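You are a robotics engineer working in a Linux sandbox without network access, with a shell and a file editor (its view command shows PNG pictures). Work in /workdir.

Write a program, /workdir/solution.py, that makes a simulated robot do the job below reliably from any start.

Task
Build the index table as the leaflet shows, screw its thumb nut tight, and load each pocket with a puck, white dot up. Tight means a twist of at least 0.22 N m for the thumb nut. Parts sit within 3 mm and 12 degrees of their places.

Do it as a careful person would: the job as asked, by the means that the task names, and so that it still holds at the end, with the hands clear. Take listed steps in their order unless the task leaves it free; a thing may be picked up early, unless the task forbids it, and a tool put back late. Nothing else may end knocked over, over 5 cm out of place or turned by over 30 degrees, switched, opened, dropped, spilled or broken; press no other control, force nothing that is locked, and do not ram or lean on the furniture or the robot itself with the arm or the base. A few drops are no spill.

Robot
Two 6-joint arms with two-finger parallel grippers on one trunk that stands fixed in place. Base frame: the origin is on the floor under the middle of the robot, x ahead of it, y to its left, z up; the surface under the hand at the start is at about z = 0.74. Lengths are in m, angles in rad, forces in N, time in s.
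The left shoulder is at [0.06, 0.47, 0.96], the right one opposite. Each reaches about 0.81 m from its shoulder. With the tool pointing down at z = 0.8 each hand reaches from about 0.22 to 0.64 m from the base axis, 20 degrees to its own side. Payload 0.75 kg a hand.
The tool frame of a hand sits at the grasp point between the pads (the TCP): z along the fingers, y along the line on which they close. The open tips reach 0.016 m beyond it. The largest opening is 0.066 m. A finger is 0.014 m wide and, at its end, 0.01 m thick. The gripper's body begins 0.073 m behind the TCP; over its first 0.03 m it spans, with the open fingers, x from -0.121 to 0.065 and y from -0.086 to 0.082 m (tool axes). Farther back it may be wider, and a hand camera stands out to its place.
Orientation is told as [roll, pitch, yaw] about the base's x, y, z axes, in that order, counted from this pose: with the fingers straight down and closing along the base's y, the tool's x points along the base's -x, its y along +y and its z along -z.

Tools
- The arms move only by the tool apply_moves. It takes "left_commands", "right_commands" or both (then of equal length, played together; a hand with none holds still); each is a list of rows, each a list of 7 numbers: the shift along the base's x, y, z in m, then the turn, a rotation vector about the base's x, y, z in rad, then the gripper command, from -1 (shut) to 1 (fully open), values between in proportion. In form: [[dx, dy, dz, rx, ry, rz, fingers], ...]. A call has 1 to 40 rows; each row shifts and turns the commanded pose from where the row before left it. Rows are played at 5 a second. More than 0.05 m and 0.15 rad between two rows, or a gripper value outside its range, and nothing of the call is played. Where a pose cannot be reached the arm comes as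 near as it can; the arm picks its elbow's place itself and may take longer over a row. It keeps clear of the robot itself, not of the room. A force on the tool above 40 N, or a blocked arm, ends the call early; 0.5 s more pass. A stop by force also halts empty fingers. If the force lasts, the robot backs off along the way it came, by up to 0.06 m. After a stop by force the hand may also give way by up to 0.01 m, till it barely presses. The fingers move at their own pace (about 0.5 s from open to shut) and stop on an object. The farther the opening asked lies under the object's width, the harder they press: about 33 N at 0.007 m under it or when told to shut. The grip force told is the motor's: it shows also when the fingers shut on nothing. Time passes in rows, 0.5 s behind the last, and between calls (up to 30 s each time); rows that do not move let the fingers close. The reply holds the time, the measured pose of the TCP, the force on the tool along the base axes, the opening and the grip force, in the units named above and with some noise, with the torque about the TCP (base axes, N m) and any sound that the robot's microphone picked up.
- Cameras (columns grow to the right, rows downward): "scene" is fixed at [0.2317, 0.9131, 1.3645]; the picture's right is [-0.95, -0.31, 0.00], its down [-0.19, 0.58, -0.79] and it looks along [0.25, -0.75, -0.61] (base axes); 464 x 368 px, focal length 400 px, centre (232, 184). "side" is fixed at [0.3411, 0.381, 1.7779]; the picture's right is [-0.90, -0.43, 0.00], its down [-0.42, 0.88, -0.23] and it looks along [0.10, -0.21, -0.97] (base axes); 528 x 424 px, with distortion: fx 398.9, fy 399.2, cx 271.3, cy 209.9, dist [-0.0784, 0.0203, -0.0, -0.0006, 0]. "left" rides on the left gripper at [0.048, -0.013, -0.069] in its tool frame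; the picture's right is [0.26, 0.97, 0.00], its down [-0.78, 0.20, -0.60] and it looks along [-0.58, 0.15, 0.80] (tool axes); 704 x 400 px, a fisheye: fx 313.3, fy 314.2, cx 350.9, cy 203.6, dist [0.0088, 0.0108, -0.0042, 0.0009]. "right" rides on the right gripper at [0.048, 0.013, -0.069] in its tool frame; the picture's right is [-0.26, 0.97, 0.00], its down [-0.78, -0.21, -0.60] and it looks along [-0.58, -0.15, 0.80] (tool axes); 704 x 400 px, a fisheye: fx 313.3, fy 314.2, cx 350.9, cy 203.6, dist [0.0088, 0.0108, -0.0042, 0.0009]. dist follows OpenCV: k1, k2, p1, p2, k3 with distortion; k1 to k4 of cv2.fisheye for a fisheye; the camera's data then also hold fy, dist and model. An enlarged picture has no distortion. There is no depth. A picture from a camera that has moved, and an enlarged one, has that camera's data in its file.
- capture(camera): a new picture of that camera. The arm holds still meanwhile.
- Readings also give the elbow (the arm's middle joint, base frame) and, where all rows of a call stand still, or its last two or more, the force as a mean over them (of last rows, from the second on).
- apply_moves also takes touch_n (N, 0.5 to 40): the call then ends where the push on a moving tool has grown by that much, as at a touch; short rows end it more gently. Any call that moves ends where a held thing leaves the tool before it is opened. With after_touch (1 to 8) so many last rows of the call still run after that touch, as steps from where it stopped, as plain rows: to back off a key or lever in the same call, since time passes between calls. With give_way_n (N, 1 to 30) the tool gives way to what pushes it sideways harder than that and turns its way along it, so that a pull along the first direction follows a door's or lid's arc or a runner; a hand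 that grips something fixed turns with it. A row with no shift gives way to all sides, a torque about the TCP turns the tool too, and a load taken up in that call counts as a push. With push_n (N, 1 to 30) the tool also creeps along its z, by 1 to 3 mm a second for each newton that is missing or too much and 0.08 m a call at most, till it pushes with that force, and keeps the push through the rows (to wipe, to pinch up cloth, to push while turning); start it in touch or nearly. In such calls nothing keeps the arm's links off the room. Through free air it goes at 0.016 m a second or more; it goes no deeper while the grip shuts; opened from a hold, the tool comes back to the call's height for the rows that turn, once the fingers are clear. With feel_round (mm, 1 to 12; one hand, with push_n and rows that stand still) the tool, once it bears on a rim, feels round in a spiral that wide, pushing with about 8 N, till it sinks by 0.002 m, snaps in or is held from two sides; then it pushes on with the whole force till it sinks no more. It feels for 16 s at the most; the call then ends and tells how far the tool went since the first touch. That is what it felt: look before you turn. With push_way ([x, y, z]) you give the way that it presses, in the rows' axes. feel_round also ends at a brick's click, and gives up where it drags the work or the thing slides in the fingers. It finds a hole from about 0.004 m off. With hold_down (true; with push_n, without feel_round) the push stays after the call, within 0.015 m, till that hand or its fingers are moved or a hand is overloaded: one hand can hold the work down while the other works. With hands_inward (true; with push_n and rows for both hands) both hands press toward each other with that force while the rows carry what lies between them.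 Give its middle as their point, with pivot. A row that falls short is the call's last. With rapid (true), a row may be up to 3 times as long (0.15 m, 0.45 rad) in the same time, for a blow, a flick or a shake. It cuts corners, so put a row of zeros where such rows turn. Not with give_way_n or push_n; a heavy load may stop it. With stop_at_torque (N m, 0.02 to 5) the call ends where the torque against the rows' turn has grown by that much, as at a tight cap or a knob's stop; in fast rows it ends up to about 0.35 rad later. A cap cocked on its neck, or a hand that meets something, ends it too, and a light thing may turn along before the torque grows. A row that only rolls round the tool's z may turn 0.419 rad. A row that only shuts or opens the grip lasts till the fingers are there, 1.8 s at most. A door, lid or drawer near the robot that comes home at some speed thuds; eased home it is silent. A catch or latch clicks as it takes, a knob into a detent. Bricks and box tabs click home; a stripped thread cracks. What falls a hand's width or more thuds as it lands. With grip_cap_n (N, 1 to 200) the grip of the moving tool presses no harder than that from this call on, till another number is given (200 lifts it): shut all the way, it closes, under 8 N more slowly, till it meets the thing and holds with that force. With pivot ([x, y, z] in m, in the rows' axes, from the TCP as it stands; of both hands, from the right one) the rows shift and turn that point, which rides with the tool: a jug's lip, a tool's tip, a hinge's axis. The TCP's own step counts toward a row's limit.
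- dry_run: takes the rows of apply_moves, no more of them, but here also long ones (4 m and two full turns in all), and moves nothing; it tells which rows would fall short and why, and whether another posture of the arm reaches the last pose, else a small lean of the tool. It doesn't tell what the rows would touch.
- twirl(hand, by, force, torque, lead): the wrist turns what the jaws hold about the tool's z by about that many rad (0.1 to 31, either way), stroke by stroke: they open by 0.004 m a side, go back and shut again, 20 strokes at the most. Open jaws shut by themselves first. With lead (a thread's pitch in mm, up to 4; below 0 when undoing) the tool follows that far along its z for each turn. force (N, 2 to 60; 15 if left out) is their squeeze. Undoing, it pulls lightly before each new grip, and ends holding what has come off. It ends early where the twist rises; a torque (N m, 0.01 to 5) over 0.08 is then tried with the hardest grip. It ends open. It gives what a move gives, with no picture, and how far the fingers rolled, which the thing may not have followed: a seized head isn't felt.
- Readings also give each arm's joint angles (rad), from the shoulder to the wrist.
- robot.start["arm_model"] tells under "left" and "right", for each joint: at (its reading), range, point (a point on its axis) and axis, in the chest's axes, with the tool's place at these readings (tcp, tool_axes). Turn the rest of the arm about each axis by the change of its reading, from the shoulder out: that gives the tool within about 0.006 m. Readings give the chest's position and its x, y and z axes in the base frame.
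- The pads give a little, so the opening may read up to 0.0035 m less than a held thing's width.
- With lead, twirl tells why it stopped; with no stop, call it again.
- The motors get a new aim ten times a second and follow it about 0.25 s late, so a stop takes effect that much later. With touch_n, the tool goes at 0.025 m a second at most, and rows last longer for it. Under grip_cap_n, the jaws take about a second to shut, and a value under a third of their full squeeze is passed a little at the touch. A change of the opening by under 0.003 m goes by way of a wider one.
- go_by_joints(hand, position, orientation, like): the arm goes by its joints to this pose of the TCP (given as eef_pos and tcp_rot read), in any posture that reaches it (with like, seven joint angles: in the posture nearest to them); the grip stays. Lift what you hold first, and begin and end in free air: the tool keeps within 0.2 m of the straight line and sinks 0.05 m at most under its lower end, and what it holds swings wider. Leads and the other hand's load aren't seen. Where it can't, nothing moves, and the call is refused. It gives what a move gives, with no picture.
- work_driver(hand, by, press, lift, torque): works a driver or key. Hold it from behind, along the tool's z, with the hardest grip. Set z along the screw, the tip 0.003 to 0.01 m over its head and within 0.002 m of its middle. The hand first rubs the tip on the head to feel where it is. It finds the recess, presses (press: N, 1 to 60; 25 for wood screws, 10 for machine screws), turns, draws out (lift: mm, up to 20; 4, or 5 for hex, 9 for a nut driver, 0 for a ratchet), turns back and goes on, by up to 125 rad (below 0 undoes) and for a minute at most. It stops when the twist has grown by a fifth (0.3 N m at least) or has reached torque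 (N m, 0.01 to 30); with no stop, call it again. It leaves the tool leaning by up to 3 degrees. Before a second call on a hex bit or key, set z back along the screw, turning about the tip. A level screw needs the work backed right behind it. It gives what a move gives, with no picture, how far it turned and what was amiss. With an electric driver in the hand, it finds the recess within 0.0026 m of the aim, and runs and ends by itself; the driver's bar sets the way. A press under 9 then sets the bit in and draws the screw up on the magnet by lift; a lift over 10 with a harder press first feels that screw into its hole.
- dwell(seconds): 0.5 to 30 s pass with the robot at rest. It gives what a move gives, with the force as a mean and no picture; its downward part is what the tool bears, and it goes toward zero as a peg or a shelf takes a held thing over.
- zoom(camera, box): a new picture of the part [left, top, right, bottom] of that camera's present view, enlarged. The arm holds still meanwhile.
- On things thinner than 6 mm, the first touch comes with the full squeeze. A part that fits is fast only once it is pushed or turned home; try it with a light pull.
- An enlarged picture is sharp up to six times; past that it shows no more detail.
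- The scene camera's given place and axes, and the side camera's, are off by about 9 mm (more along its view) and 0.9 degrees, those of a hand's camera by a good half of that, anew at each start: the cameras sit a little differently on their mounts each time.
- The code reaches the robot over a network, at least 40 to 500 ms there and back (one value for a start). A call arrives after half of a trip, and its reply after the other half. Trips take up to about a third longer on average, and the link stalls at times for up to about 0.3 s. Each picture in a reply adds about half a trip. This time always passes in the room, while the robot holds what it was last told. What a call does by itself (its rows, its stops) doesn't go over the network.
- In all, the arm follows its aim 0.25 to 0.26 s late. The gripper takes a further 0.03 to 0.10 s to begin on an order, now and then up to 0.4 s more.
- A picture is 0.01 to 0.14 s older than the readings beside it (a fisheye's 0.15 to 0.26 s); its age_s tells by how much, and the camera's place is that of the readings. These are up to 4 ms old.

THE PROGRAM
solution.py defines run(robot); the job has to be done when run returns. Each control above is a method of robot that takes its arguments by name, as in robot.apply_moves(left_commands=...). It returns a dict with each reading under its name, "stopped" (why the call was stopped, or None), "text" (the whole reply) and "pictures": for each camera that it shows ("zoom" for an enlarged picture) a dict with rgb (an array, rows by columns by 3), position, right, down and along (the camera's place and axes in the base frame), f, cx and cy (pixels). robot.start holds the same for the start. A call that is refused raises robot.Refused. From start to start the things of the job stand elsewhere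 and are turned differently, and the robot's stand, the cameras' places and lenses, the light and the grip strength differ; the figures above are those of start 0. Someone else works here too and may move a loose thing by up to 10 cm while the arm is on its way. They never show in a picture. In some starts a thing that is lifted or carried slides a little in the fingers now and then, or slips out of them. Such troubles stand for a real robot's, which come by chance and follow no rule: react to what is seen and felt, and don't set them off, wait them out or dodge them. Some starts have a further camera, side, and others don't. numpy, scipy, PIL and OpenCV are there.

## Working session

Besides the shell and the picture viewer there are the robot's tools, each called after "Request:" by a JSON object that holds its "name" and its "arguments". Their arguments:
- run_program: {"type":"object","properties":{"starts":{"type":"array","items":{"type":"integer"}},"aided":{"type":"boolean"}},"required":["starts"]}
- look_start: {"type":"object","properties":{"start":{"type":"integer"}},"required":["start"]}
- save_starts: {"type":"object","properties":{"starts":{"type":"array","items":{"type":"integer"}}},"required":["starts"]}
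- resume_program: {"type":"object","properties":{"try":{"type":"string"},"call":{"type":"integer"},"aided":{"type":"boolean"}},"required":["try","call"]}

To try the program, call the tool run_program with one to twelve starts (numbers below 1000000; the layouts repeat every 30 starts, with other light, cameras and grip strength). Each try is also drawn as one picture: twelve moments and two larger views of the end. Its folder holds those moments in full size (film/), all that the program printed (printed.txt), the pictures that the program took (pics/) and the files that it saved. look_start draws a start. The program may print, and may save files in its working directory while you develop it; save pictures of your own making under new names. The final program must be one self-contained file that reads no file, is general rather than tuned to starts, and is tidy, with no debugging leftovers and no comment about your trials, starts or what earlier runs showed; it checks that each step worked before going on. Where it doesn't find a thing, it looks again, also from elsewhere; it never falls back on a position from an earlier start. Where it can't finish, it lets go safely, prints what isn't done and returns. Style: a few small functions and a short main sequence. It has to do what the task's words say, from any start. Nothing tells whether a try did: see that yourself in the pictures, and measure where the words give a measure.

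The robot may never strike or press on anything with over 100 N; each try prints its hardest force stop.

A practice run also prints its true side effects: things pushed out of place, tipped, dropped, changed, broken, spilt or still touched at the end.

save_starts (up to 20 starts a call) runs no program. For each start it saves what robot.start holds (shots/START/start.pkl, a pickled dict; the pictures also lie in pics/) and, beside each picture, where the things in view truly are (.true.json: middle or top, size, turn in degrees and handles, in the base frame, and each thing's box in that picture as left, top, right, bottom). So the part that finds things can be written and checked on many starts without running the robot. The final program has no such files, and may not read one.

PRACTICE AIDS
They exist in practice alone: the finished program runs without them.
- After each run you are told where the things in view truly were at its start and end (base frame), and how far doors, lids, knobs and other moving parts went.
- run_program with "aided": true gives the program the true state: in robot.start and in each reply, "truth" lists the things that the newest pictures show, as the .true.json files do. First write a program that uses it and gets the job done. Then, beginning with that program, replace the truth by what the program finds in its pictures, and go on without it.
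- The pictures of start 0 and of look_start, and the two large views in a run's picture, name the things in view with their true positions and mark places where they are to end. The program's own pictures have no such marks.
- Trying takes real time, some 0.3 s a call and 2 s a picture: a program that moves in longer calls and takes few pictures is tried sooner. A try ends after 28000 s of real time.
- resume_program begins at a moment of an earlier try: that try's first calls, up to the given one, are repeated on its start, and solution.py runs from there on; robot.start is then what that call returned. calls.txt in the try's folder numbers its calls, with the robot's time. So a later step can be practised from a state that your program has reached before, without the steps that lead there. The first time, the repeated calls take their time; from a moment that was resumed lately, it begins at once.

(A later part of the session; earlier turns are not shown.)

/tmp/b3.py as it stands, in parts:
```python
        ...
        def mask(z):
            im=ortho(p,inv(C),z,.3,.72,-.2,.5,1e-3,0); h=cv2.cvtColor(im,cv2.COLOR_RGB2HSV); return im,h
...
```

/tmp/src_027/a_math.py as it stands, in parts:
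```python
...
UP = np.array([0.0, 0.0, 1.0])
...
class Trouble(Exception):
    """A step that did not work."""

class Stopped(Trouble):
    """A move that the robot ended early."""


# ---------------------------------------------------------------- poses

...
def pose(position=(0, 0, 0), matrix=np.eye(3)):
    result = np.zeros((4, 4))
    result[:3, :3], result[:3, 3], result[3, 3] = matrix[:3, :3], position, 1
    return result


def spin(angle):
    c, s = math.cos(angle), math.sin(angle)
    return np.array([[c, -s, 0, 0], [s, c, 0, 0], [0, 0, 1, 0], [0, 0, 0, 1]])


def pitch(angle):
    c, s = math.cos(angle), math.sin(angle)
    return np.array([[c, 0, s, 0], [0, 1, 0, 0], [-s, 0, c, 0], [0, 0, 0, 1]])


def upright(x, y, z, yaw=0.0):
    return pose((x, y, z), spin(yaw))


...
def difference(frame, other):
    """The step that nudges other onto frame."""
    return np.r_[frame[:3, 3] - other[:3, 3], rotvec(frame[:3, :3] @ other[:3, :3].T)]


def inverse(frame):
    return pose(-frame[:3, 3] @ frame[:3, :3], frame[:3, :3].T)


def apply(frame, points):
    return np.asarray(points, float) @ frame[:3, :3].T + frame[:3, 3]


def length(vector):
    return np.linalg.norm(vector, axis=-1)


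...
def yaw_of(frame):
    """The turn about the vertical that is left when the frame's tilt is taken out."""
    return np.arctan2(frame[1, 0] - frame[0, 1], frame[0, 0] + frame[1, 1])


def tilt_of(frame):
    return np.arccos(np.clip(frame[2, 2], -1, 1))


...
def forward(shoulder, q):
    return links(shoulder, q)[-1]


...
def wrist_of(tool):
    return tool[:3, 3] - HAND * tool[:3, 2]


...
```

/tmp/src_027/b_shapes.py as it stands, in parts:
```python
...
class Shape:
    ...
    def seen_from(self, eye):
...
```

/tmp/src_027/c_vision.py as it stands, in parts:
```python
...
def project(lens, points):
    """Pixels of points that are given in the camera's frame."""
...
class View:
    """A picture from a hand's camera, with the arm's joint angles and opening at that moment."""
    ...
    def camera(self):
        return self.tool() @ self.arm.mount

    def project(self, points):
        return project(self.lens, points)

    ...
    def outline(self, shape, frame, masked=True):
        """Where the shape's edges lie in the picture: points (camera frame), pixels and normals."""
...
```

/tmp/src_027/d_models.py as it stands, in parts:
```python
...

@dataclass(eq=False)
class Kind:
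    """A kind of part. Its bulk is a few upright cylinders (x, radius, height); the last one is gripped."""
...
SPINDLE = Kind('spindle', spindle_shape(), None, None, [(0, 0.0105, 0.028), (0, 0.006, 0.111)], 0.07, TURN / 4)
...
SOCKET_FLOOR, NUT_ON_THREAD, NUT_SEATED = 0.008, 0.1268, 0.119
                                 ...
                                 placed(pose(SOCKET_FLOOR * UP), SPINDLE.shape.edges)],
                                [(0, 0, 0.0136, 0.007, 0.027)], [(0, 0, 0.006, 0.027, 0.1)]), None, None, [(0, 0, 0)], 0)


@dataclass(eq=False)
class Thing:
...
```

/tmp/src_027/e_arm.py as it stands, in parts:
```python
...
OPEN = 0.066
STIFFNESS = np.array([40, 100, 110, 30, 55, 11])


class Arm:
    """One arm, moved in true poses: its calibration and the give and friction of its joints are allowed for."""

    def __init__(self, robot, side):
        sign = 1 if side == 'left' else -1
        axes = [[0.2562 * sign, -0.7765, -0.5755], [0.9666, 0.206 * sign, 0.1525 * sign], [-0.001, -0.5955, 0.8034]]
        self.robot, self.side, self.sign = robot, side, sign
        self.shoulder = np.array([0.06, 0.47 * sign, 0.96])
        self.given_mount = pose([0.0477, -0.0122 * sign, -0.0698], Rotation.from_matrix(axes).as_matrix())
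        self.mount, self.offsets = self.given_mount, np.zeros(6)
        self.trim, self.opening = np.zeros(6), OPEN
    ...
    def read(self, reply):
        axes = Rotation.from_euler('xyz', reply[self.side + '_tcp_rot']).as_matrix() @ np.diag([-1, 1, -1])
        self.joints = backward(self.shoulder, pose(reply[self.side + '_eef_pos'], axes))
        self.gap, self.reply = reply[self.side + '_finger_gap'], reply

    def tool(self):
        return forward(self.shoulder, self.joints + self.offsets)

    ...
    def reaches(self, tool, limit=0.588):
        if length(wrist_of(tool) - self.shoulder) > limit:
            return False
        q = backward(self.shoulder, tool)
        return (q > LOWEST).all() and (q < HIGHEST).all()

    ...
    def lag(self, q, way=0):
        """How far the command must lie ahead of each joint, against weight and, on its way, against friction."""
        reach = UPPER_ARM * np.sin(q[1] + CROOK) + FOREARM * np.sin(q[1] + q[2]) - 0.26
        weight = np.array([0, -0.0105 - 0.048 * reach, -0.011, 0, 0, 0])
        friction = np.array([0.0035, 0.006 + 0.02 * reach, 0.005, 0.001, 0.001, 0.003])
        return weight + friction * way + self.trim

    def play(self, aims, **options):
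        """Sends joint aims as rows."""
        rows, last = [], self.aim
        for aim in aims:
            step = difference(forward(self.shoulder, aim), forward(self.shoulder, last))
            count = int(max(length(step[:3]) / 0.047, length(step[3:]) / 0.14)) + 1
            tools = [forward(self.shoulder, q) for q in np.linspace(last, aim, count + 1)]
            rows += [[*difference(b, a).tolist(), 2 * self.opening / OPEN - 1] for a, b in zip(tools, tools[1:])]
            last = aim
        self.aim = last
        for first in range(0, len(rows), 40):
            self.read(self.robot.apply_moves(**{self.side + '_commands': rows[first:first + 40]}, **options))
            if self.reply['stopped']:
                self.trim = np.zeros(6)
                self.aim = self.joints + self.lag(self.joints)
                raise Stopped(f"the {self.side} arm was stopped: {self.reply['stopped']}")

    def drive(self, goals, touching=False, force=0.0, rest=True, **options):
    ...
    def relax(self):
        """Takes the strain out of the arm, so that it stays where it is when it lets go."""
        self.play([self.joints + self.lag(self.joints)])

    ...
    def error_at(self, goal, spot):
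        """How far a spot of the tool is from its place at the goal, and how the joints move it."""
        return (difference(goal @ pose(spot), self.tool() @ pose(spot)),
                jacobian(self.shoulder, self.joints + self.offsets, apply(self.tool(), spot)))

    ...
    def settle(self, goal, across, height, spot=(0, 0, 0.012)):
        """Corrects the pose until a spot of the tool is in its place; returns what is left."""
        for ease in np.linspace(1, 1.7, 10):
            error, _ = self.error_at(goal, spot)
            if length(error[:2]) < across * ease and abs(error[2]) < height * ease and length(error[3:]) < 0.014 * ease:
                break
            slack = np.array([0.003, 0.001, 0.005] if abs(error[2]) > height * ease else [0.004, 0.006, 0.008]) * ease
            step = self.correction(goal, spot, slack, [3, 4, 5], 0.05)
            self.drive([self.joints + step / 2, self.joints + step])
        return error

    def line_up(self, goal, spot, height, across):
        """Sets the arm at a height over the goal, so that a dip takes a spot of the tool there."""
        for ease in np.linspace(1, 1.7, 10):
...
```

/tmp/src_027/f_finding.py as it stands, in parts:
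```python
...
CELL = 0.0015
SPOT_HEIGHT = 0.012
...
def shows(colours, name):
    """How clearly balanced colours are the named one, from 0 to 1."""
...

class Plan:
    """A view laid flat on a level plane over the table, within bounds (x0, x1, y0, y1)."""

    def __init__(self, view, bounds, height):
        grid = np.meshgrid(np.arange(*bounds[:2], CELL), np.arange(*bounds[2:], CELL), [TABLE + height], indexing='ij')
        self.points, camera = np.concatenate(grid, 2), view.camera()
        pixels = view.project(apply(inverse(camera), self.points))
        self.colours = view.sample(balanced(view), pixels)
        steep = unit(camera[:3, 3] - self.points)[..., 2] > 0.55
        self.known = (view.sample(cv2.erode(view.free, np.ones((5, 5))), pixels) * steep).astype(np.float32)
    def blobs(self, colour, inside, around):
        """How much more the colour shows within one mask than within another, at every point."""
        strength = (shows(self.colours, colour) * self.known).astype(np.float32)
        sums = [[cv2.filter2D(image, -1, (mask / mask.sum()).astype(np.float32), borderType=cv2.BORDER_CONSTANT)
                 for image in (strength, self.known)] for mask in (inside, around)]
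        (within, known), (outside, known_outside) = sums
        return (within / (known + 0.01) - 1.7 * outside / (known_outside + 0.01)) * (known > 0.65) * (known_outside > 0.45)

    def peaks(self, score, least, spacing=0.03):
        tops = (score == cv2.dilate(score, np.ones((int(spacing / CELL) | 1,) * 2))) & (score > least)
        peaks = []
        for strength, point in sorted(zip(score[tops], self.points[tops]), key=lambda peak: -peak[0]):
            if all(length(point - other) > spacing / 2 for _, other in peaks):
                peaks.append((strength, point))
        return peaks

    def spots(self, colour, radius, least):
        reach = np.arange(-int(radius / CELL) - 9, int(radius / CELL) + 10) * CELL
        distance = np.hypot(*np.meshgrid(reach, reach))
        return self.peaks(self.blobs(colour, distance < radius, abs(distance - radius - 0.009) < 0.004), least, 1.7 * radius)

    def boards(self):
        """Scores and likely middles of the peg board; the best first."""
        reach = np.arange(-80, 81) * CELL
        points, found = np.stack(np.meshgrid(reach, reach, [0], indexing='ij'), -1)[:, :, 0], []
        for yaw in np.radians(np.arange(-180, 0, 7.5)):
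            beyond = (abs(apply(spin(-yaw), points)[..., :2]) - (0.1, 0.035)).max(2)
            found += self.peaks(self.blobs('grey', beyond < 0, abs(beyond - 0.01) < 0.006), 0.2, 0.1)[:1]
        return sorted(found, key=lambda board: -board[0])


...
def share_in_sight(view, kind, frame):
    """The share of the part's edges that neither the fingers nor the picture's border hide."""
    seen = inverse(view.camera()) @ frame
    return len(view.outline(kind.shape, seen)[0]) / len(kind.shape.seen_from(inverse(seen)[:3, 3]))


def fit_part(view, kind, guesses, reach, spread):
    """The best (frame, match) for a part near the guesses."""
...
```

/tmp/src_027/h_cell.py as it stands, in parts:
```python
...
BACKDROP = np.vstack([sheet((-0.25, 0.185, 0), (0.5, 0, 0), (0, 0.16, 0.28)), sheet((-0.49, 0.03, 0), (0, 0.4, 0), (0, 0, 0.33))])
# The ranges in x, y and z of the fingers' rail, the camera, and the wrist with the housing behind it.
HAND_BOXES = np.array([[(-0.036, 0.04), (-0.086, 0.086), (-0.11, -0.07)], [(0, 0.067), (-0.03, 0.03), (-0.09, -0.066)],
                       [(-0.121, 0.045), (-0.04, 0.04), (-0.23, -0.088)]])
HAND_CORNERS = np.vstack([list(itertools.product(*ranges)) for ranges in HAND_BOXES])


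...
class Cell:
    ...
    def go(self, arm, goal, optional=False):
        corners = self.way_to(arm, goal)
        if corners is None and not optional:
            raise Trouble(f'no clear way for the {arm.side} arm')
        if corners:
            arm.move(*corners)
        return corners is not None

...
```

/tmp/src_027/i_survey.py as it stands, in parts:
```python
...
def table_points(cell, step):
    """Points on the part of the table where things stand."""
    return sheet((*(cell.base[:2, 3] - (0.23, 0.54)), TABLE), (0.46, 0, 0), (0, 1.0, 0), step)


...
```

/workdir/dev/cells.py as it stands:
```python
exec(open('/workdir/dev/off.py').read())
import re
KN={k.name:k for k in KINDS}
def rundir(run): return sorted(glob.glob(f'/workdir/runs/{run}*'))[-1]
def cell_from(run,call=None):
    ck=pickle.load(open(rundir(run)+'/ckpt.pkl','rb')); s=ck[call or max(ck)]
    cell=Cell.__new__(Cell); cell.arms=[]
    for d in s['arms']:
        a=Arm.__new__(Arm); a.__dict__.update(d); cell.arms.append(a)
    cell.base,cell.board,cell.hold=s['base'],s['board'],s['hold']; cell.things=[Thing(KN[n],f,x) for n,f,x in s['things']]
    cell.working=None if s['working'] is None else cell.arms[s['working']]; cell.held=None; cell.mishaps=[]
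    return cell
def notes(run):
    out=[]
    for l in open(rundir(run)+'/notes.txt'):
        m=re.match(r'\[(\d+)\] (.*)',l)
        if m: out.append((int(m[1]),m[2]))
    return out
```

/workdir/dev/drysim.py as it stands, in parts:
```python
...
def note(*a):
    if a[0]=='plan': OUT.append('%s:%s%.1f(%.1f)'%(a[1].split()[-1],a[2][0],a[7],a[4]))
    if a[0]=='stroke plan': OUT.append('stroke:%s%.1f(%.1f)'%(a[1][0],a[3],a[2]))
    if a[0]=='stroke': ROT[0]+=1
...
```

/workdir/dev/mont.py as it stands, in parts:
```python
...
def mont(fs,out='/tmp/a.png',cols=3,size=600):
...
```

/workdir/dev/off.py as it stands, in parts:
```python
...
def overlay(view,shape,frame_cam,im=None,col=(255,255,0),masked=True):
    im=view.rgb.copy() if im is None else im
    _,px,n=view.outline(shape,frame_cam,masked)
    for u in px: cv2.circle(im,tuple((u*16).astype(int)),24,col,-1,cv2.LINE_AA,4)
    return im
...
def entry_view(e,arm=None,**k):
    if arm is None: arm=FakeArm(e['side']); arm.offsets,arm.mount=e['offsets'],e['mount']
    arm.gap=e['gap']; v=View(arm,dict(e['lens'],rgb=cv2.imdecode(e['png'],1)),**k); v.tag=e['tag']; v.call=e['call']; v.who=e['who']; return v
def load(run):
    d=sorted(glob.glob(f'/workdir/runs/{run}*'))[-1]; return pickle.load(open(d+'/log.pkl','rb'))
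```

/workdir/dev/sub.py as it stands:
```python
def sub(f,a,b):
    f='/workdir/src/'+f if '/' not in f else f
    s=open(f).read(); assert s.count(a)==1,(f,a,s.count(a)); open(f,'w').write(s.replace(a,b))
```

```bash
cd /workdir; cat > /tmp/ed1.py <<'E'
exec(open('/workdir/dev/sub.py').read())
# ---- arm
sub('e_arm.py','''STIFFNESS = np.array([40, 100, 110, 30, 55, 11])
''','''STIFFNESS = np.array([40, 100, 110, 30, 55, 11])
# The ranges in x, y and z of the fingers' rail, the camera, and the wrist with the housing behind it.
HAND_BOXES = np.array([[(-0.036, 0.04), (-0.086, 0.086), (-0.11, -0.07)], [(0, 0.067), (-0.03, 0.03), (-0.09, -0.066)],
                       [(-0.121, 0.045), (-0.04, 0.04), (-0.23, -0.088)]])
HAND_CORNERS = np.vstack([list(itertools.product(*ranges)) for ranges in HAND_BOXES])


def near_trunk(tool):
    """Whether a low hand is closer to the robot's body than the robot lets it go."""
    if tool[0, 3] > 0.45 or tool[2, 3] > 0.88:
        return False
    return apply(tool, HAND_CORNERS)[:, 0].min() < 0.175 or apply(tool, -0.09 * UP)[0] < 0.265
''')
sub('h_cell.py','''# The ranges in x, y and z of the fingers' rail, the camera, and the wrist with the housing behind it.
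HAND_BOXES = np.array([[(-0.036, 0.04), (-0.086, 0.086), (-0.11, -0.07)], [(0, 0.067), (-0.03, 0.03), (-0.09, -0.066)],
                       [(-0.121, 0.045), (-0.04, 0.04), (-0.23, -0.088)]])
HAND_CORNERS = np.vstack([list(itertools.product(*ranges)) for ranges in HAND_BOXES])
''','')
sub('e_arm.py','''        if length(wrist_of(tool) - self.shoulder) > limit:
''','''        if length(wrist_of(tool) - self.shoulder) > limit or near_trunk(tool):
''')
sub('e_arm.py','''    def play(self, aims, **options):
        """Sends joint aims as rows."""
        rows, last = [], self.aim
        for aim in aims:
            step = difference(forward(self.shoulder, aim), forward(self.shoulder, last))
            count = int(max(length(step[:3]) / 0.047, length(step[3:]) / 0.14)) + 1
            tools = [forward(self.shoulder, q) for q in np.linspace(last, aim, count + 1)]
            rows += [[*difference(b, a).tolist(), 2 * self.opening / OPEN - 1] for a, b in zip(tools, tools[1:])]
            last = aim
        self.aim = last
        for first in range(0, len(rows), 40):
            self.read(self.robot.apply_moves(**{self.side + '_commands': rows[first:first + 40]}, **options))
            if self.reply['stopped']:
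                self.trim = np.zeros(6)
                self.aim = self.joints + self.lag(self.joints)
                raise Stopped(f"the {self.side} arm was stopped: {self.reply['stopped']}")
''','''    def rows(self, start, end):
        """As few rows as may lead from one joint aim to another."""
        for count in range(2, 200):
            tools = [forward(self.shoulder, q) for q in np.linspace(start, end, count)]
            steps = np.array([difference(b, a) for a, b in zip(tools, tools[1:])])
            if length(steps[:, :3]).max() < 0.047 and length(steps[:, 3:]).max() < 0.14:
                break
        return [[*step, 2 * self.opening / OPEN - 1] for step in steps.tolist()]

    def play(self, aims, **options):
        """Sends joint aims as rows."""
        rows = [row for start, end in zip([self.aim, *aims], aims) for row in self.rows(start, end)]
        self.aim = aims[-1]
        for first in range(0, len(rows), 40):
            self.read(self.robot.apply_moves(**{self.side + '_commands': rows[first:first + 40]}, **options))
            if self.reply['stopped'] or any('out of reach' in name for name in self.reply):
                self.trim = np.zeros(6)
                self.aim = self.joints + self.lag(self.joints)
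                raise Trouble(f"the {self.side} arm ended its move early: {self.reply['stopped'] or 'out of reach'}")
''')
sub('a_math.py','''

class Stopped(Trouble):
    """A move that the robot ended early."""
''','')
sub('e_arm.py','''        """Corrects the pose until a spot of the tool is in its place; returns what is left."""
        for ease in np.linspace(1, 1.7, 10):
            error, _ = self.error_at(goal, spot)
            if length(error[:2]) < across * ease and abs(error[2]) < height * ease and length(error[3:]) < 0.014 * ease:
                break
''','''        """Corrects the pose until a spot of the tool is in its place; returns what is left."""
        trim, shifts = self.trim.copy(), []
        for ease in np.linspace(1, 1.7, 10):
            error, _ = self.error_at(goal, spot)
            if length(error[:2]) < across * ease and abs(error[2]) < height * ease and length(error[3:]) < 0.014 * ease:
                break
            shifts.append(error[:3])
            if len(shifts) > 2 and length(shifts[-1]) > 0.005 and length(shifts[-1] - shifts[-3]) < 0.001:
                self.trim = trim
                self.relax()
                raise Trouble(f'the {self.side} hand is held up')
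''')
sub('f_finding.py','''len(view.outline(kind.shape, seen)[0]) / len(kind.shape.seen_from(inverse(seen)[:3, 3]))''',
 '''len(view.outline(kind.shape, seen)[0]) / max(len(kind.shape.seen_from(inverse(seen)[:3, 3])), 1)''')
E
python3 /tmp/ed1.py; grep -n "Stopped" src/*.py; python3 - <<'E'
exec(open('/workdir/dev/cells.py').read())
for run in ('027_start14','027_start19'):
    L,S=load(run); print(run,[(e['call'],e['who'][0][:4],e['who'][1][:9]) for e in L if e['call']>(208 if '14' in run else 110)][:60]); print(S['board'][:3,3])
E
grep -h "spindle" runs/027_start14/printed.txt runs/027_start19/printed.txt | head
```

```text
src/z_main.py:64:        print(f'Stopped, because {trouble}. Not done:', ', '.join(kind.name for kind in steps))
027_start14 [(211, 'scan', 'survey'), (213, 'insp', 'inspect'), (215, 'scan', 'survey'), (217, 'insp', 'inspect'), (221, 'scan', 'survey'), (222, 'insp', 'inspect'), (225, 'insp', 'inspect'), (228, 'insp', 'inspect'), (230, 'insp', 'inspect'), (233, 'scan', 'survey'), (234, 'insp', 'inspect'), (237, 'scan', 'survey'), (238, 'insp', 'inspect'), (240, 'scan', 'survey'), (241, 'insp', 'inspect'), (243, 'scan', 'survey'), (244, 'insp', 'inspect'), (247, 'scan', 'survey'), (250, 'scan', 'survey'), (254, 'scan', 'survey'), (255, 'insp', 'inspect'), (257, 'scan', 'survey'), (258, 'insp', 'inspect'), (260, 'scan', 'survey'), (261, 'insp', 'inspect'), (263, 'scan', 'survey'), (265, 'insp', 'inspect'), (267, 'scan', 'survey'), (268, 'insp', 'inspect'), (272, 'insp', 'inspect'), (275, 'insp', 'inspect'), (278, 'insp', 'inspect'), (280, 'insp', 'inspect'), (282, 'insp', 'inspect'), (284, 'insp', 'inspect'), (288, 'insp', 'inspect'), (292, 'insp', 'inspect'), (294, 'scan', 'survey'), (295, 'insp', 'inspect'), (297, 'scan', 'survey'), (298, 'insp', 'inspect'),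 (301, 'scan', 'survey'), (302, 'insp', 'inspect'), (304, 'scan', 'survey'), (305, 'insp', 'inspect'), (307, 'scan', 'survey'), (308, 'insp', 'inspect'), (311, 'scan', 'survey'), (314, 'scan', 'survey'), (316, 'scan', 'survey'), (318, 'insp', 'inspect'), (320, 'scan', 'survey'), (321, 'insp', 'inspect'), (323, 'scan', 'survey'), (324, 'insp', 'inspect'), (327, 'insp', 'inspect'), (331, 'zoom', 'measure'), (336, 'scan', 'survey'), (337, 'insp', 'inspect'), (339, 'scan', 'survey')]
[ 0.6309 -0.0665  0.74  ]
027_start19 [(113, 'scan', 'survey'), (114, 'insp', 'inspect'), (116, 'scan', 'survey'), (117, 'insp', 'inspect'), (119, 'insp', 'inspect'), (121, 'insp', 'inspect'), (123, 'scan', 'survey'), (124, 'insp', 'inspect'), (126, 'scan', 'survey'), (127, 'insp', 'inspect'), (129, 'scan', 'survey'), (130, 'insp', 'inspect'), (132, 'scan', 'survey'), (133, 'insp', 'inspect'), (137, 'scan', 'survey'), (138, 'insp', 'inspect'), (141, 'scan', 'survey'), (142, 'insp', 'inspect'), (144, 'scan', 'survey'), (145, 'insp', 'inspect'), (147, 'scan', 'survey'), (148, 'insp', 'inspect'), (150, 'scan', 'survey'), (151, 'insp', 'inspect'), (153, 'scan', 'survey'), (154, 'insp', 'inspect'), (157, 'insp', 'inspect'), (159, 'insp', 'inspect'), (161, 'insp', 'inspect'), (164, 'insp', 'inspect'), (166, 'insp', 'inspect'), (168, 'insp', 'inspect'), (171, 'insp', 'inspect'), (174, 'insp', 'inspect'), (176, 'scan', 'survey'), (177, 'insp', 'inspect'), (179, 'scan', 'survey'), (181, 'scan', 'survey'), (182, 'insp', 'inspect'), (184, 'scan', 'survey'), (185, 'insp', 'inspect'), (189, 'scan', 'survey'), (190, 'insp', 'inspect'), (193, 'scan', 'survey'), (194, 'insp', 'inspect'), (197, 'scan', 'survey'), (198, 'insp', 'inspect'), (201, 'scan', 'survey'), (202, 'insp', 'inspect'), (204, 'scan', 'survey'),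 (206, 'scan', 'survey'), (207, 'insp', 'inspect'), (211, 'insp', 'inspect'), (214, 'zoom', 'measure'), (219, 'scan', 'survey'), (220, 'insp', 'inspect'), (222, 'scan', 'survey'), (223, 'insp', 'inspect'), (225, 'insp', 'inspect'), (227, 'insp', 'inspect')]
[ 0.4733 -0.1945  0.74  ]
```

```bash
cd /workdir; cat > /tmp/ed2.py <<'E'
exec(open('/workdir/dev/sub.py').read())
sub('f_finding.py','''        reach = np.arange(-80, 81) * CELL
        points, found = np.stack(np.meshgrid(reach, reach, [0], indexing='ij'), -1)[:, :, 0], []
        for yaw in np.radians(np.arange(-180, 0, 7.5)):
            beyond = (abs(apply(spin(-yaw), points)[..., :2]) - (0.1, 0.035)).max(2)
            found += self.peaks(self.blobs('grey', beyond < 0, abs(beyond - 0.01) < 0.006), 0.2, 0.1)[:1]
        return sorted(found, key=lambda board: -board[0])
''','''        found = []
        for yaw in np.radians(np.arange(-180, 0, 7.5)):
            along, across = turned_grid(yaw, 0.12)
            beyond = np.maximum(abs(along) - 0.1, abs(across) - 0.035)
            found += self.peaks(self.blobs('grey', beyond < 0, abs(beyond - 0.01) < 0.006), 0.2, 0.1)[:1]
        return sorted(found, key=lambda board: -board[0])

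    def rods(self):
        """Scores and likely middles of a loose spindle: two edges side by side that end where it does."""
        shade = np.log(self.colours.sum(2) + 0.1)
        field = (cv2.Sobel(shade, -1, 0, 1) + 1j * cv2.Sobel(shade, -1, 1, 0)) ** 2 / 64
        field *= cv2.erode(self.known, np.ones((3, 3))) / (abs(field) + 0.025 ** 2)
        scores = []
        for yaw in np.arange(0, np.pi, 0.07):
            (along, across), edges = turned_grid(yaw, 0.09), -(field * np.exp(-2j * yaw)).real
            sides = [mean_over(edges, (abs(along) < 0.045) & (abs(across - side) < 0.0025)) for side in (-0.0065, 0.0065)]
            ends = [mean_over(edges, (abs(along - end) < 0.012) & (abs(across) < 0.009)) for end in (-0.075, 0.075)]
            scores.append(np.minimum(*sides) - 0.5 * sum(np.maximum(end, 0) for end in ends))
        return self.peaks(np.max(scores, 0), 0.2, 0.06)
''')
sub('f_finding.py','''        sums = [[cv2.filter2D(image, -1, (mask / mask.sum()).astype(np.float32), borderType=cv2.BORDER_CONSTANT)
                 for image in (strength, self.known)] for mask in (inside, around)]
''','''        sums = [[mean_over(image, mask) for image in (strength, self.known)] for mask in (inside, around)]
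''')
sub('f_finding.py','''        strength = (shows(self.colours, colour) * self.known).astype(np.float32)
''','''        strength = shows(self.colours, colour) * self.known
''')
sub('f_finding.py','''        reach = np.arange(-int(radius / CELL) - 9, int(radius / CELL) + 10) * CELL
        distance = np.hypot(*np.meshgrid(reach, reach))
''','''        distance = np.hypot(*turned_grid(0, radius + 0.014))
''')
sub('f_finding.py','''class Plan:
''','''def turned_grid(yaw, reach):
    """For the cells of a plan within reach of its middle: how far they lie along and across a heading."""
    steps = np.arange(-int(reach / CELL), int(reach / CELL) + 1) * CELL
    x, y = np.meshgrid(steps, steps, indexing='ij')
    return x * np.cos(yaw) + y * np.sin(yaw), y * np.cos(yaw) - x * np.sin(yaw)


def mean_over(image, mask):
    return cv2.filter2D(image.astype(np.float32), -1, (mask / mask.sum()).astype(np.float32), borderType=cv2.BORDER_CONSTANT)


class Plan:
''')
E
python3 /tmp/ed2.py; cat > /tmp/t3.py <<'E'
exec(open('/workdir/dev/cells.py').read())
T={'027_start14':(0.589,0.008),'027_start19':(0.554,-0.185)}
for run in T:
    L,S=load(run); cell=cell_from(run); area=table_points(cell,0.025)
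    bounds = (area[0, 0] - 0.1, area[-1, 0] + 0.05, area[0, 1] - 0.1, area[-1, 1] + 0.1)
    for e in [e for e in L if e['call']>(208 if '14' in run else 110) and e['who'][0]=='scan'][:22]:
        v=entry_view(e); t=time.time(); p=Plan(v,bounds,SPOT_HEIGHT); r=p.rods()
        i=((np.array(T[run])-[bounds[0],bounds[2]])/CELL).astype(int)
        r=[(s,q) for s,q in r if not (abs(apply(inverse(cell.base),q)[0])<.26 and apply(inverse(cell.base),q)[1]>.205)]
        print(run,e['call'],'known %.2f'%p.known[i[0]-30:i[0]+30,i[1]-30:i[1]+30].mean(),[('*' if length(q[:2]-T[run])<.025 else '')+'%.2f'%s+('(%.0f)'%(1e3*length(q[:2]-T[run])) if length(q[:2]-T[run])<.025 else '') for s,q in r[:6]],'%.1fs'%(time.time()-t))
E
python3 /tmp/t3.py
```

```text
027_start14 211 known 1.00 ['*0.84(24)', '0.71', '0.62', '0.54', '0.43', '0.39'] 5.2s
027_start14 215 known 0.77 ['0.91', '0.66', '0.59', '0.52', '0.49', '0.48'] 5.3s
027_start14 221 known 0.21 ['0.59', '0.56', '0.54', '0.47', '0.47', '0.46'] 5.6s
027_start14 233 known 0.00 ['0.75', '0.59', '0.49', '0.48', '0.47', '0.45'] 5.7s
027_start14 237 known 0.00 ['0.63', '0.58', '0.55', '0.51', '0.45', '0.42'] 5.7s
027_start14 240 known 0.74 ['0.61', '*0.53(20)', '0.53', '0.52', '0.49', '0.45'] 5.5s
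027_start14 243 known 0.21 ['0.60', '0.58', '0.52', '0.49', '0.47', '0.44'] 6.1s
027_start14 247 known 0.21 ['0.62', '0.53', '0.49', '0.45', '0.41', '0.41'] 5.9s
027_start14 250 known 0.00 ['0.65', '0.55', '0.49', '0.37', '0.33', '0.24'] 6.5s
027_start14 254 known 1.00 ['*0.85(13)', '0.81', '0.72', '0.43', '0.41', '0.38'] 6.0s
027_start14 257 known 0.14 ['0.76', '0.42', '0.41', '0.38', '0.37', '0.35'] 6.2s
027_start14 260 known 0.68 ['0.89', '0.60', '0.60', '0.51', '0.48', '0.46'] 6.1s
027_start14 263 known 0.79 ['0.94', '0.78', '*0.65(17)', '0.65', '0.40', '0.39'] 6.2s
027_start14 267 known 0.14 ['0.48', '0.46', '0.45', '0.43', '0.40', '0.34'] 6.1s
027_start14 294 known 1.00 ['0.71', '*0.65(8)', '0.55', '0.53', '0.52', '0.52'] 6.1s
027_start14 297 known 0.00 ['0.48', '0.44', '0.42', '0.39', '0.38', '0.33'] 6.3s
027_start14 301 known 0.03 ['0.66', '0.64', '0.48', '0.44', '0.40', '0.39'] 7.7s
027_start14 304 known 0.34 ['0.68', '0.57', '0.55', '0.47', '0.44', '0.41'] 7.6s
027_start14 307 known 0.00 ['0.28', '0.27', '0.27', '0.26'] 7.6s
027_start14 311 known 0.93 ['0.67', '*0.66(15)', '0.54', '0.50', '0.47', '0.46'] 7.5s
027_start14 314 known 1.00 ['*0.85(14)', '0.53', '0.50', '0.44', '0.38', '0.35'] 7.4s
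027_start14 316 known 0.37 ['0.87', '0.53', '0.49', '0.45', '0.41', '0.38'] 7.4s
027_start19 113 known 1.00 ['0.73', '*0.58(12)', '0.57', '0.50', '0.48', '0.48'] 7.4s
027_start19 116 known 0.83 ['0.73', '0.69', '0.68', '0.53', '*0.53(6)', '0.44'] 7.4s
027_start19 123 known 1.00 ['0.71', '*0.60(23)', '0.56', '0.48', '0.48', '0.47'] 7.4s
027_start19 126 known 1.00 ['*0.71(22)', '0.55', '0.38', '0.36', '0.35', '0.31'] 7.0s
027_start19 129 known 1.00 ['*0.62(8)', '0.54', '0.45', '0.39', '0.33', '0.32'] 7.0s
027_start19 132 known 0.49 ['0.52', '0.48'] 7.4s
027_start19 137 known 0.00 ['0.70', '0.67', '0.65', '0.60', '0.48', '0.47'] 7.4s
027_start19 141 known 0.04 ['0.58', '0.47', '0.39', '0.38', '0.38', '0.37'] 7.3s
027_start19 144 known 0.36 ['0.57', '0.47', '0.46', '0.43', '0.38', '0.37'] 7.2s
027_start19 147 known 0.00 ['0.57', '0.48', '0.45', '0.44', '0.43', '0.28'] 7.1s
027_start19 150 known 0.89 ['0.53', '0.53', '0.52', '0.48', '0.48', '0.47'] 7.0s
027_start19 153 known 0.00 ['0.60', '0.52', '0.44', '0.40', '0.40', '0.37'] 7.2s
027_start19 176 known 0.92 ['0.66', '*0.57(12)', '0.51', '0.46', '0.43', '0.38'] 7.0s
027_start19 179 known 0.97 ['0.71', '*0.68(10)', '0.65', '0.57', '0.50', '0.40'] 6.1s
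027_start19 181 known 1.00 ['0.81', '*0.63(8)', '0.50', '0.44', '0.43', '0.39'] 5.2s
027_start19 184 known 0.50 ['0.59', '0.57', '*0.49(12)', '0.49', '0.46', '0.46'] 5.2s
027_start19 189 known 0.00 ['0.63', '0.59', '0.50', '0.45', '0.43', '0.38'] 5.6s
027_start19 193 known 0.00 ['0.59', '0.57', '0.41', '0.38', '0.36', '0.36'] 5.8s
027_start19 197 known 0.00 ['0.47', '0.44', '0.44', '0.37', '0.35', '0.33'] 5.9s
027_start19 201 known 0.00 ['0.49', '0.45', '0.43', '0.42', '0.42', '0.40'] 6.5s
027_start19 204 known 0.00 ['0.57', '0.55', '0.48', '0.46', '0.45', '0.43'] 6.2s
027_start19 206 known 1.00 ['*0.62(16)', '0.57', '0.51', '0.51', '0.50', '0.48'] 5.5s
```

```bash
cd /workdir; cat > /tmp/t4.py <<'E'
exec(open('/workdir/dev/cells.py').read())
T={'027_start14':(0.589,0.008),'027_start19':(0.554,-0.185)}; ims=[]
for run,calls in (('027_start14',(211,215,263)),('027_start19',(113,116,181))):
    L,S=load(run); cell=cell_from(run)
    bounds=(0.25,0.78,T[run][1]-.2,T[run][1]+.33)
    for e in [e for e in L if e['call'] in calls]:
        v=entry_view(e); p=Plan(v,bounds,SPOT_HEIGHT); r=p.rods()
        im=np.clip(p.colours*170*(0.4+0.6*p.known[...,None]),0,255).astype(np.uint8); im=cv2.resize(im,None,fx=2,fy=2)
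        for s,q in r[:6]:
            c=(int(2*(q[1]-bounds[2])/CELL),int(2*(q[0]-bounds[0])/CELL)); cv2.circle(im,c,4,(255,0,255),-1); cv2.putText(im,'%.2f'%s,(c[0]+8,c[1]),0,.6,(255,255,0),2)
        ims.append(im)
mont(ims,cols=3,size=640)
E
python3 /tmp/t4.py
```

```text
(no output)
```

View /tmp/a.png

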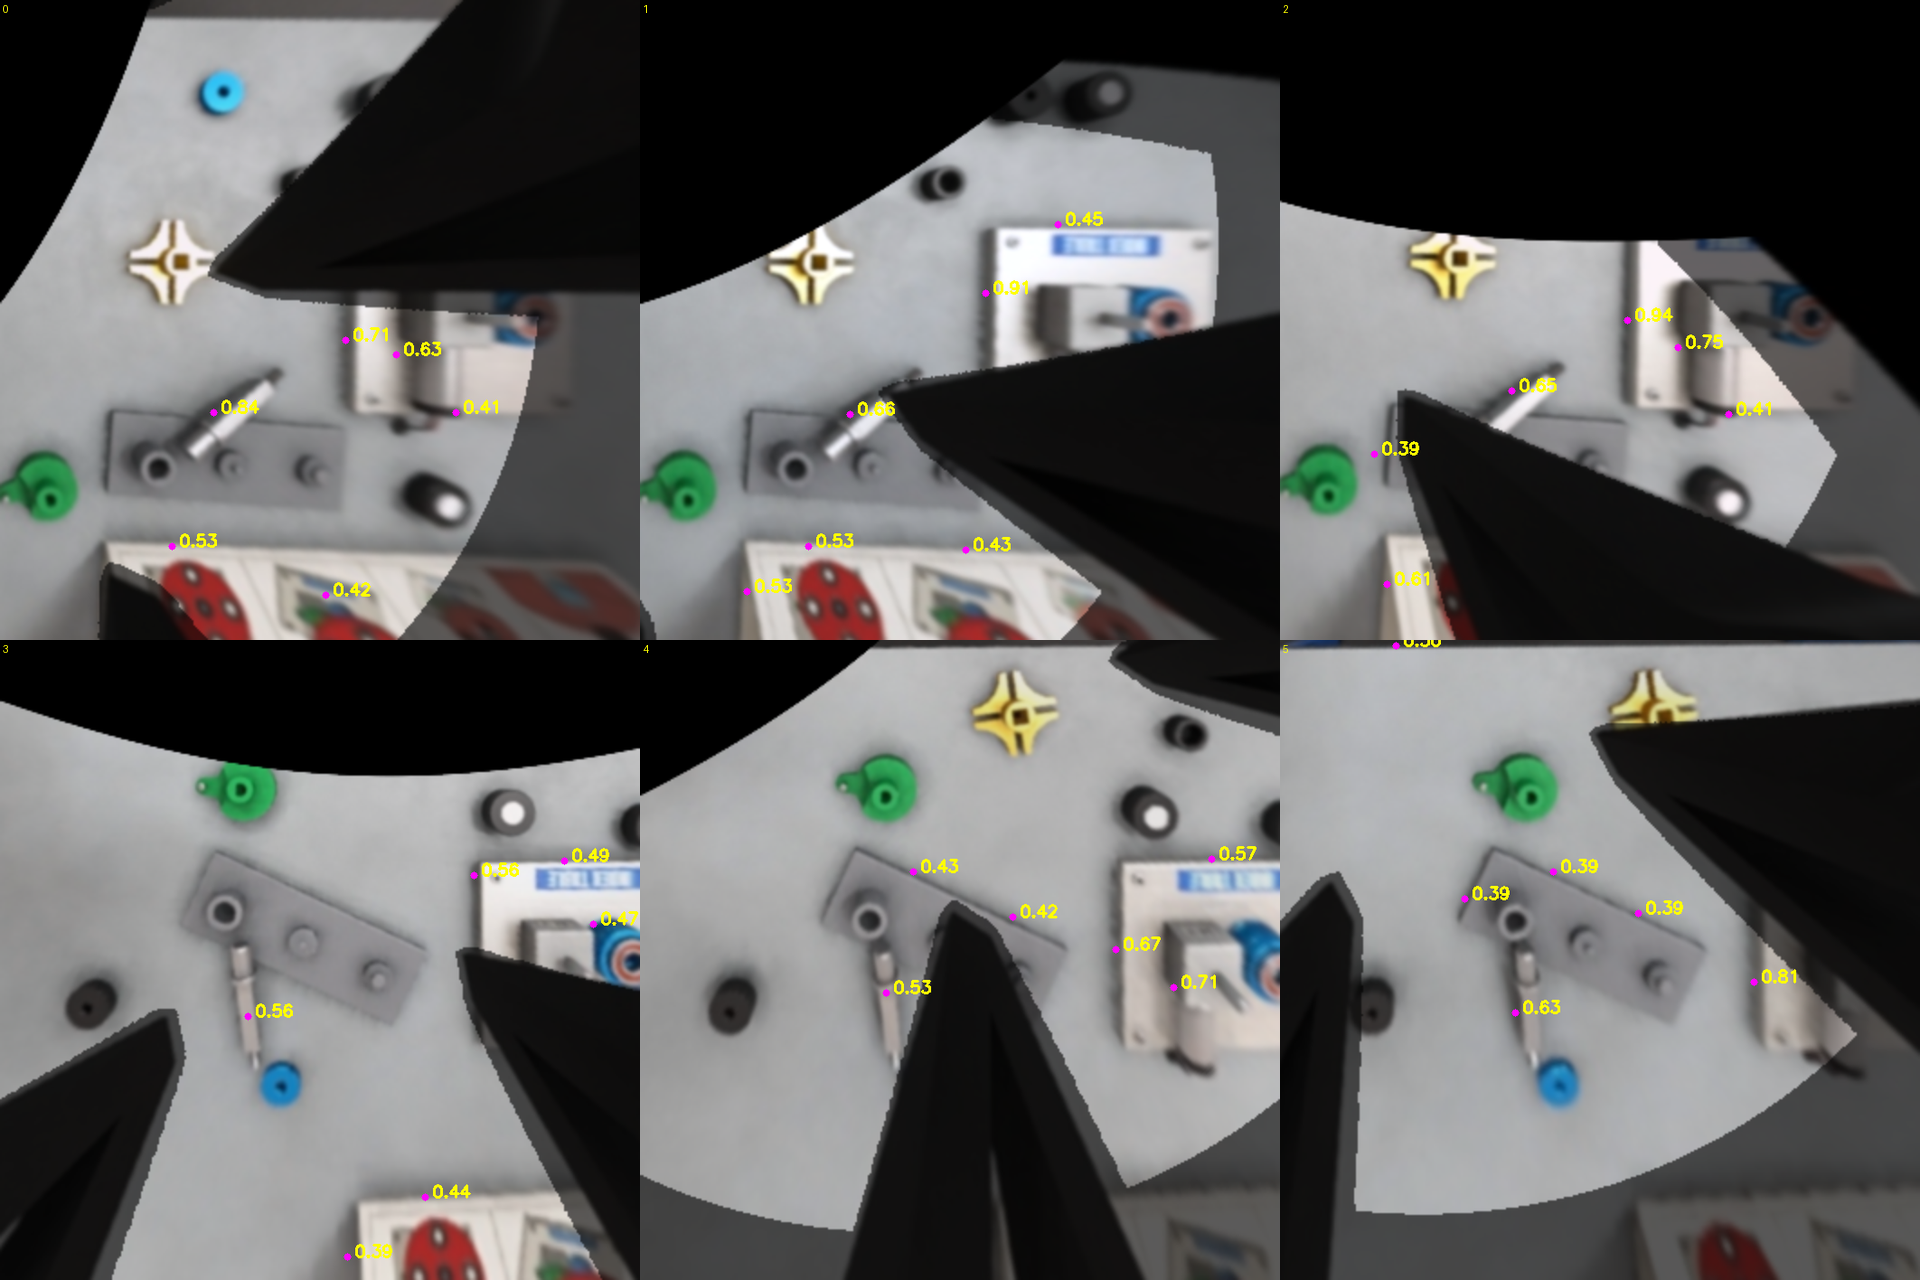

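```bash
cd /workdir; cat > /tmp/ed3.py <<'E'
exec(open('/workdir/dev/sub.py').read())
sub('d_models.py','''@dataclass(eq=False)
class Thing:''','''# Slopes of a lying spindle, and the heights of its middle: on the table, and with an end or both on something low.
SPINDLE_RESTS = [(0.07, 0.0086), (0.18, 0.0125), (0.28, 0.016), (-0.05, 0.012), (-0.15, 0.015), (0.07, 0.018)]


def lying(point, heading, slope=0.07, height=0.0086):
    """The frame of a spindle that lies on a flat, with its middle over a point and its thread toward the heading."""
    return upright(*point[:2], TABLE + height, heading) @ pitch(TURN / 4 + slope) @ pose(-SPINDLE.height / 2 * UP)


def is_lying(frame):
    return tilt_of(frame) > 1


def at_rest(frame):
    """A measured frame without what is likely to be error: a slight tilt, or the roll and depth of a lying spindle."""
    if is_lying(frame):
        middle, slope = apply(frame, SPINDLE.height / 2 * UP), tilt_of(frame) - TURN / 4
        least = max(0.0105 - 0.0275 * slope, 0.006 + 0.036 * slope)
        return lying(middle, np.arctan2(frame[1, 2], frame[0, 2]), slope, max(middle[2] - TABLE, least))
    return upright(*frame[:3, 3], yaw_of(frame)) if tilt_of(frame) < 0.025 else frame


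@dataclass(eq=False)
class Thing:''')
sub('d_models.py','''None, None, [(0, 0, 0)], 0)


# Slopes''','''None, None, [(0, 0, 0)], 0)
# Slopes''')
open('/workdir/src/f_finding.py','a').write('''

def fit_spindle(view, point):
    """The best (frame, match) for a spindle whose middle is seen near a point, lying or standing."""
    eye, spread = view.camera()[:3, 3], [0.01, 0.01, 0.004, 0.06, 0.06, 0.06]
    guesses = [lying(point, heading, 0.1, 0.011) for heading in np.arange(0, TURN, 0.08)]
    rough, _ = fit_part(view, SPINDLE, guesses, 0.03, spread)
    middle, heading = apply(rough, SPINDLE.height / 2 * UP), np.arctan2(rough[1, 2], rough[0, 2])
    fits = [fit_part(view, SPINDLE, [lying(middle, heading + flip, *rest) for rest in SPINDLE_RESTS], 0.025, spread)
            for flip in (0, np.pi)]
    foot = point + (eye - point) * (TABLE + 0.06 - point[2]) / (eye[2] - point[2])
    guesses = [upright(*foot[:2], TABLE + z, yaw) for z in (0, SOCKET_FLOOR) for yaw in np.arange(0, SPINDLE.period, 0.13)]
    fits.append(fit_part(view, SPINDLE, guesses, 0.03, [0.01, 0.01, 0.004, 0.02, 0.02, 0.2]))
    note('spindle fits', [round(fit[1], 2) for fit in fits])
    return max(fits, key=lambda fit: fit[1])
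''')
E
python3 /tmp/ed3.py; cat > /tmp/t5.py <<'E'
exec(open('/workdir/dev/cells.py').read())
T={'027_start14':(0.589,0.008),'027_start19':(0.554,-0.185)}; ims=[]
def crop(v,point,radius):
    """imitates a zoom by cutting and enlarging"""
    c=v.project(apply(inverse(v.camera()),point)); h=v.focus[0]*radius/length(point-v.camera()[:3,3])
    if not (h*.5<c[0]<v.rgb.shape[1]-h*.5 and h*.5<c[1]<v.rgb.shape[0]-h*.5): return None
    s=v.rgb.shape[0]/(2*h); M=np.array([[s,0,-s*(c[0]-h)],[0,s,-s*(c[1]-h)]])
    l=dict(v.lens); l['rgb']=cv2.warpAffine(v.rgb,M,v.rgb.shape[1::-1],flags=cv2.INTER_CUBIC,borderMode=cv2.BORDER_REPLICATE); l['f']=v.lens['f']*s; l['fy']=v.focus[1]*s; l['cx'],l['cy']=M@np.r_[v.centre,1]
    return View(v.arm,l)
rng=np.random.default_rng(0)
for run,calls in (('027_start14',(217,225,261,278,295,327)),('027_start19',(114,117,124,157,177,211))):
    L,S=load(run); cell=cell_from(run)
    for e in [e for e in L if e['call'] in calls]:
        v=entry_view(e); p=np.r_[T[run]+rng.normal(0,.008,2),TABLE+.012]; v=crop(v,p,.085)
        if v is None: continue
        t=time.time(); f,m=fit_spindle(v,p); r=at_rest(f)
        print(run,e['call'],v.rgb.shape,round(m,2),apply(f,.0555*UP),'head %.3f slope %.3f roll %.2f'%(np.arctan2(f[1,2],f[0,2]),tilt_of(f)-np.pi/2,yaw_of(inverse(r)@f)),'%.1fs'%(time.time()-t))
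        ims.append(overlay(v,SPINDLE.shape,inverse(v.camera())@f,None,(0,255,0)))
mont(ims,cols=4,size=480)
E
python3 /tmp/t5.py
```

```text
spindle fits [np.float64(0.68), np.float64(0.49), np.float64(0.17)]
027_start14 217 (704, 704, 3) 0.68 [0.5898 0.0008 0.7556] head 2.202 slope 0.119 roll -0.07 1.6s
spindle fits [np.float64(0.69), np.float64(0.69), np.float64(0.26)]
027_start14 225 (704, 704, 3) 0.69 [0.5921 0.0024 0.7529] head 2.168 slope 0.154 roll -0.06 1.5s
spindle fits [np.float64(0.6), np.float64(0.43), np.float64(0.17)]
027_start14 261 (704, 704, 3) 0.6 [ 0.606  -0.0168  0.7558] head 2.201 slope 0.151 roll -0.09 1.4s
spindle fits [np.float64(0.68), np.float64(0.7), np.float64(0.31)]
027_start14 278 (704, 704, 3) 0.7 [0.5916 0.003  0.7527] head 2.167 slope 0.148 roll -0.06 1.6s
spindle fits [np.float64(0.8), np.float64(0.78), np.float64(0.32)]
027_start14 295 (704, 704, 3) 0.8 [0.5937 0.0014 0.7491] head 2.158 slope 0.195 roll -0.05 1.6s
spindle fits [np.float64(0.68), np.float64(0.47), np.float64(0.19)]
027_start14 327 (704, 704, 3) 0.68 [ 0.5904 -0.0006  0.7566] head 2.196 slope 0.131 roll -0.06 1.5s
spindle fits [np.float64(0.72), np.float64(0.48), np.float64(0.21)]
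027_start19 114 (704, 704, 3) 0.72 [ 0.5509 -0.1783  0.7566] head 0.099 slope 0.116 roll -0.02 1.4s
spindle fits [np.float64(0.63), np.float64(0.37), np.float64(0.22)]
027_start19 117 (704, 704, 3) 0.63 [ 0.5439 -0.1772  0.7626] head 0.096 slope 0.140 roll 0.01 1.5s
spindle fits [np.float64(0.72), np.float64(0.51), np.float64(0.19)]
027_start19 124 (704, 704, 3) 0.72 [ 0.5516 -0.1782  0.7562] head 0.100 slope 0.110 roll -0.02 1.5s
spindle fits [np.float64(0.68), np.float64(0.44), np.float64(0.29)]
027_start19 157 (704, 704, 3) 0.68 [ 0.5534 -0.1799  0.7551] head 0.097 slope 0.110 roll -0.00 1.4s
spindle fits [np.float64(0.7), np.float64(0.46), np.float64(0.2)]
027_start19 177 (704, 704, 3) 0.7 [ 0.5509 -0.178   0.758 ] head 0.097 slope 0.128 roll -0.02 1.5s
spindle fits [np.float64(0.65), np.float64(0.46), np.float64(0.43)]
027_start19 211 (704, 704, 3) 0.65 [ 0.5536 -0.1793  0.7566] head 0.094 slope 0.115 roll 0.01 1.5s
```

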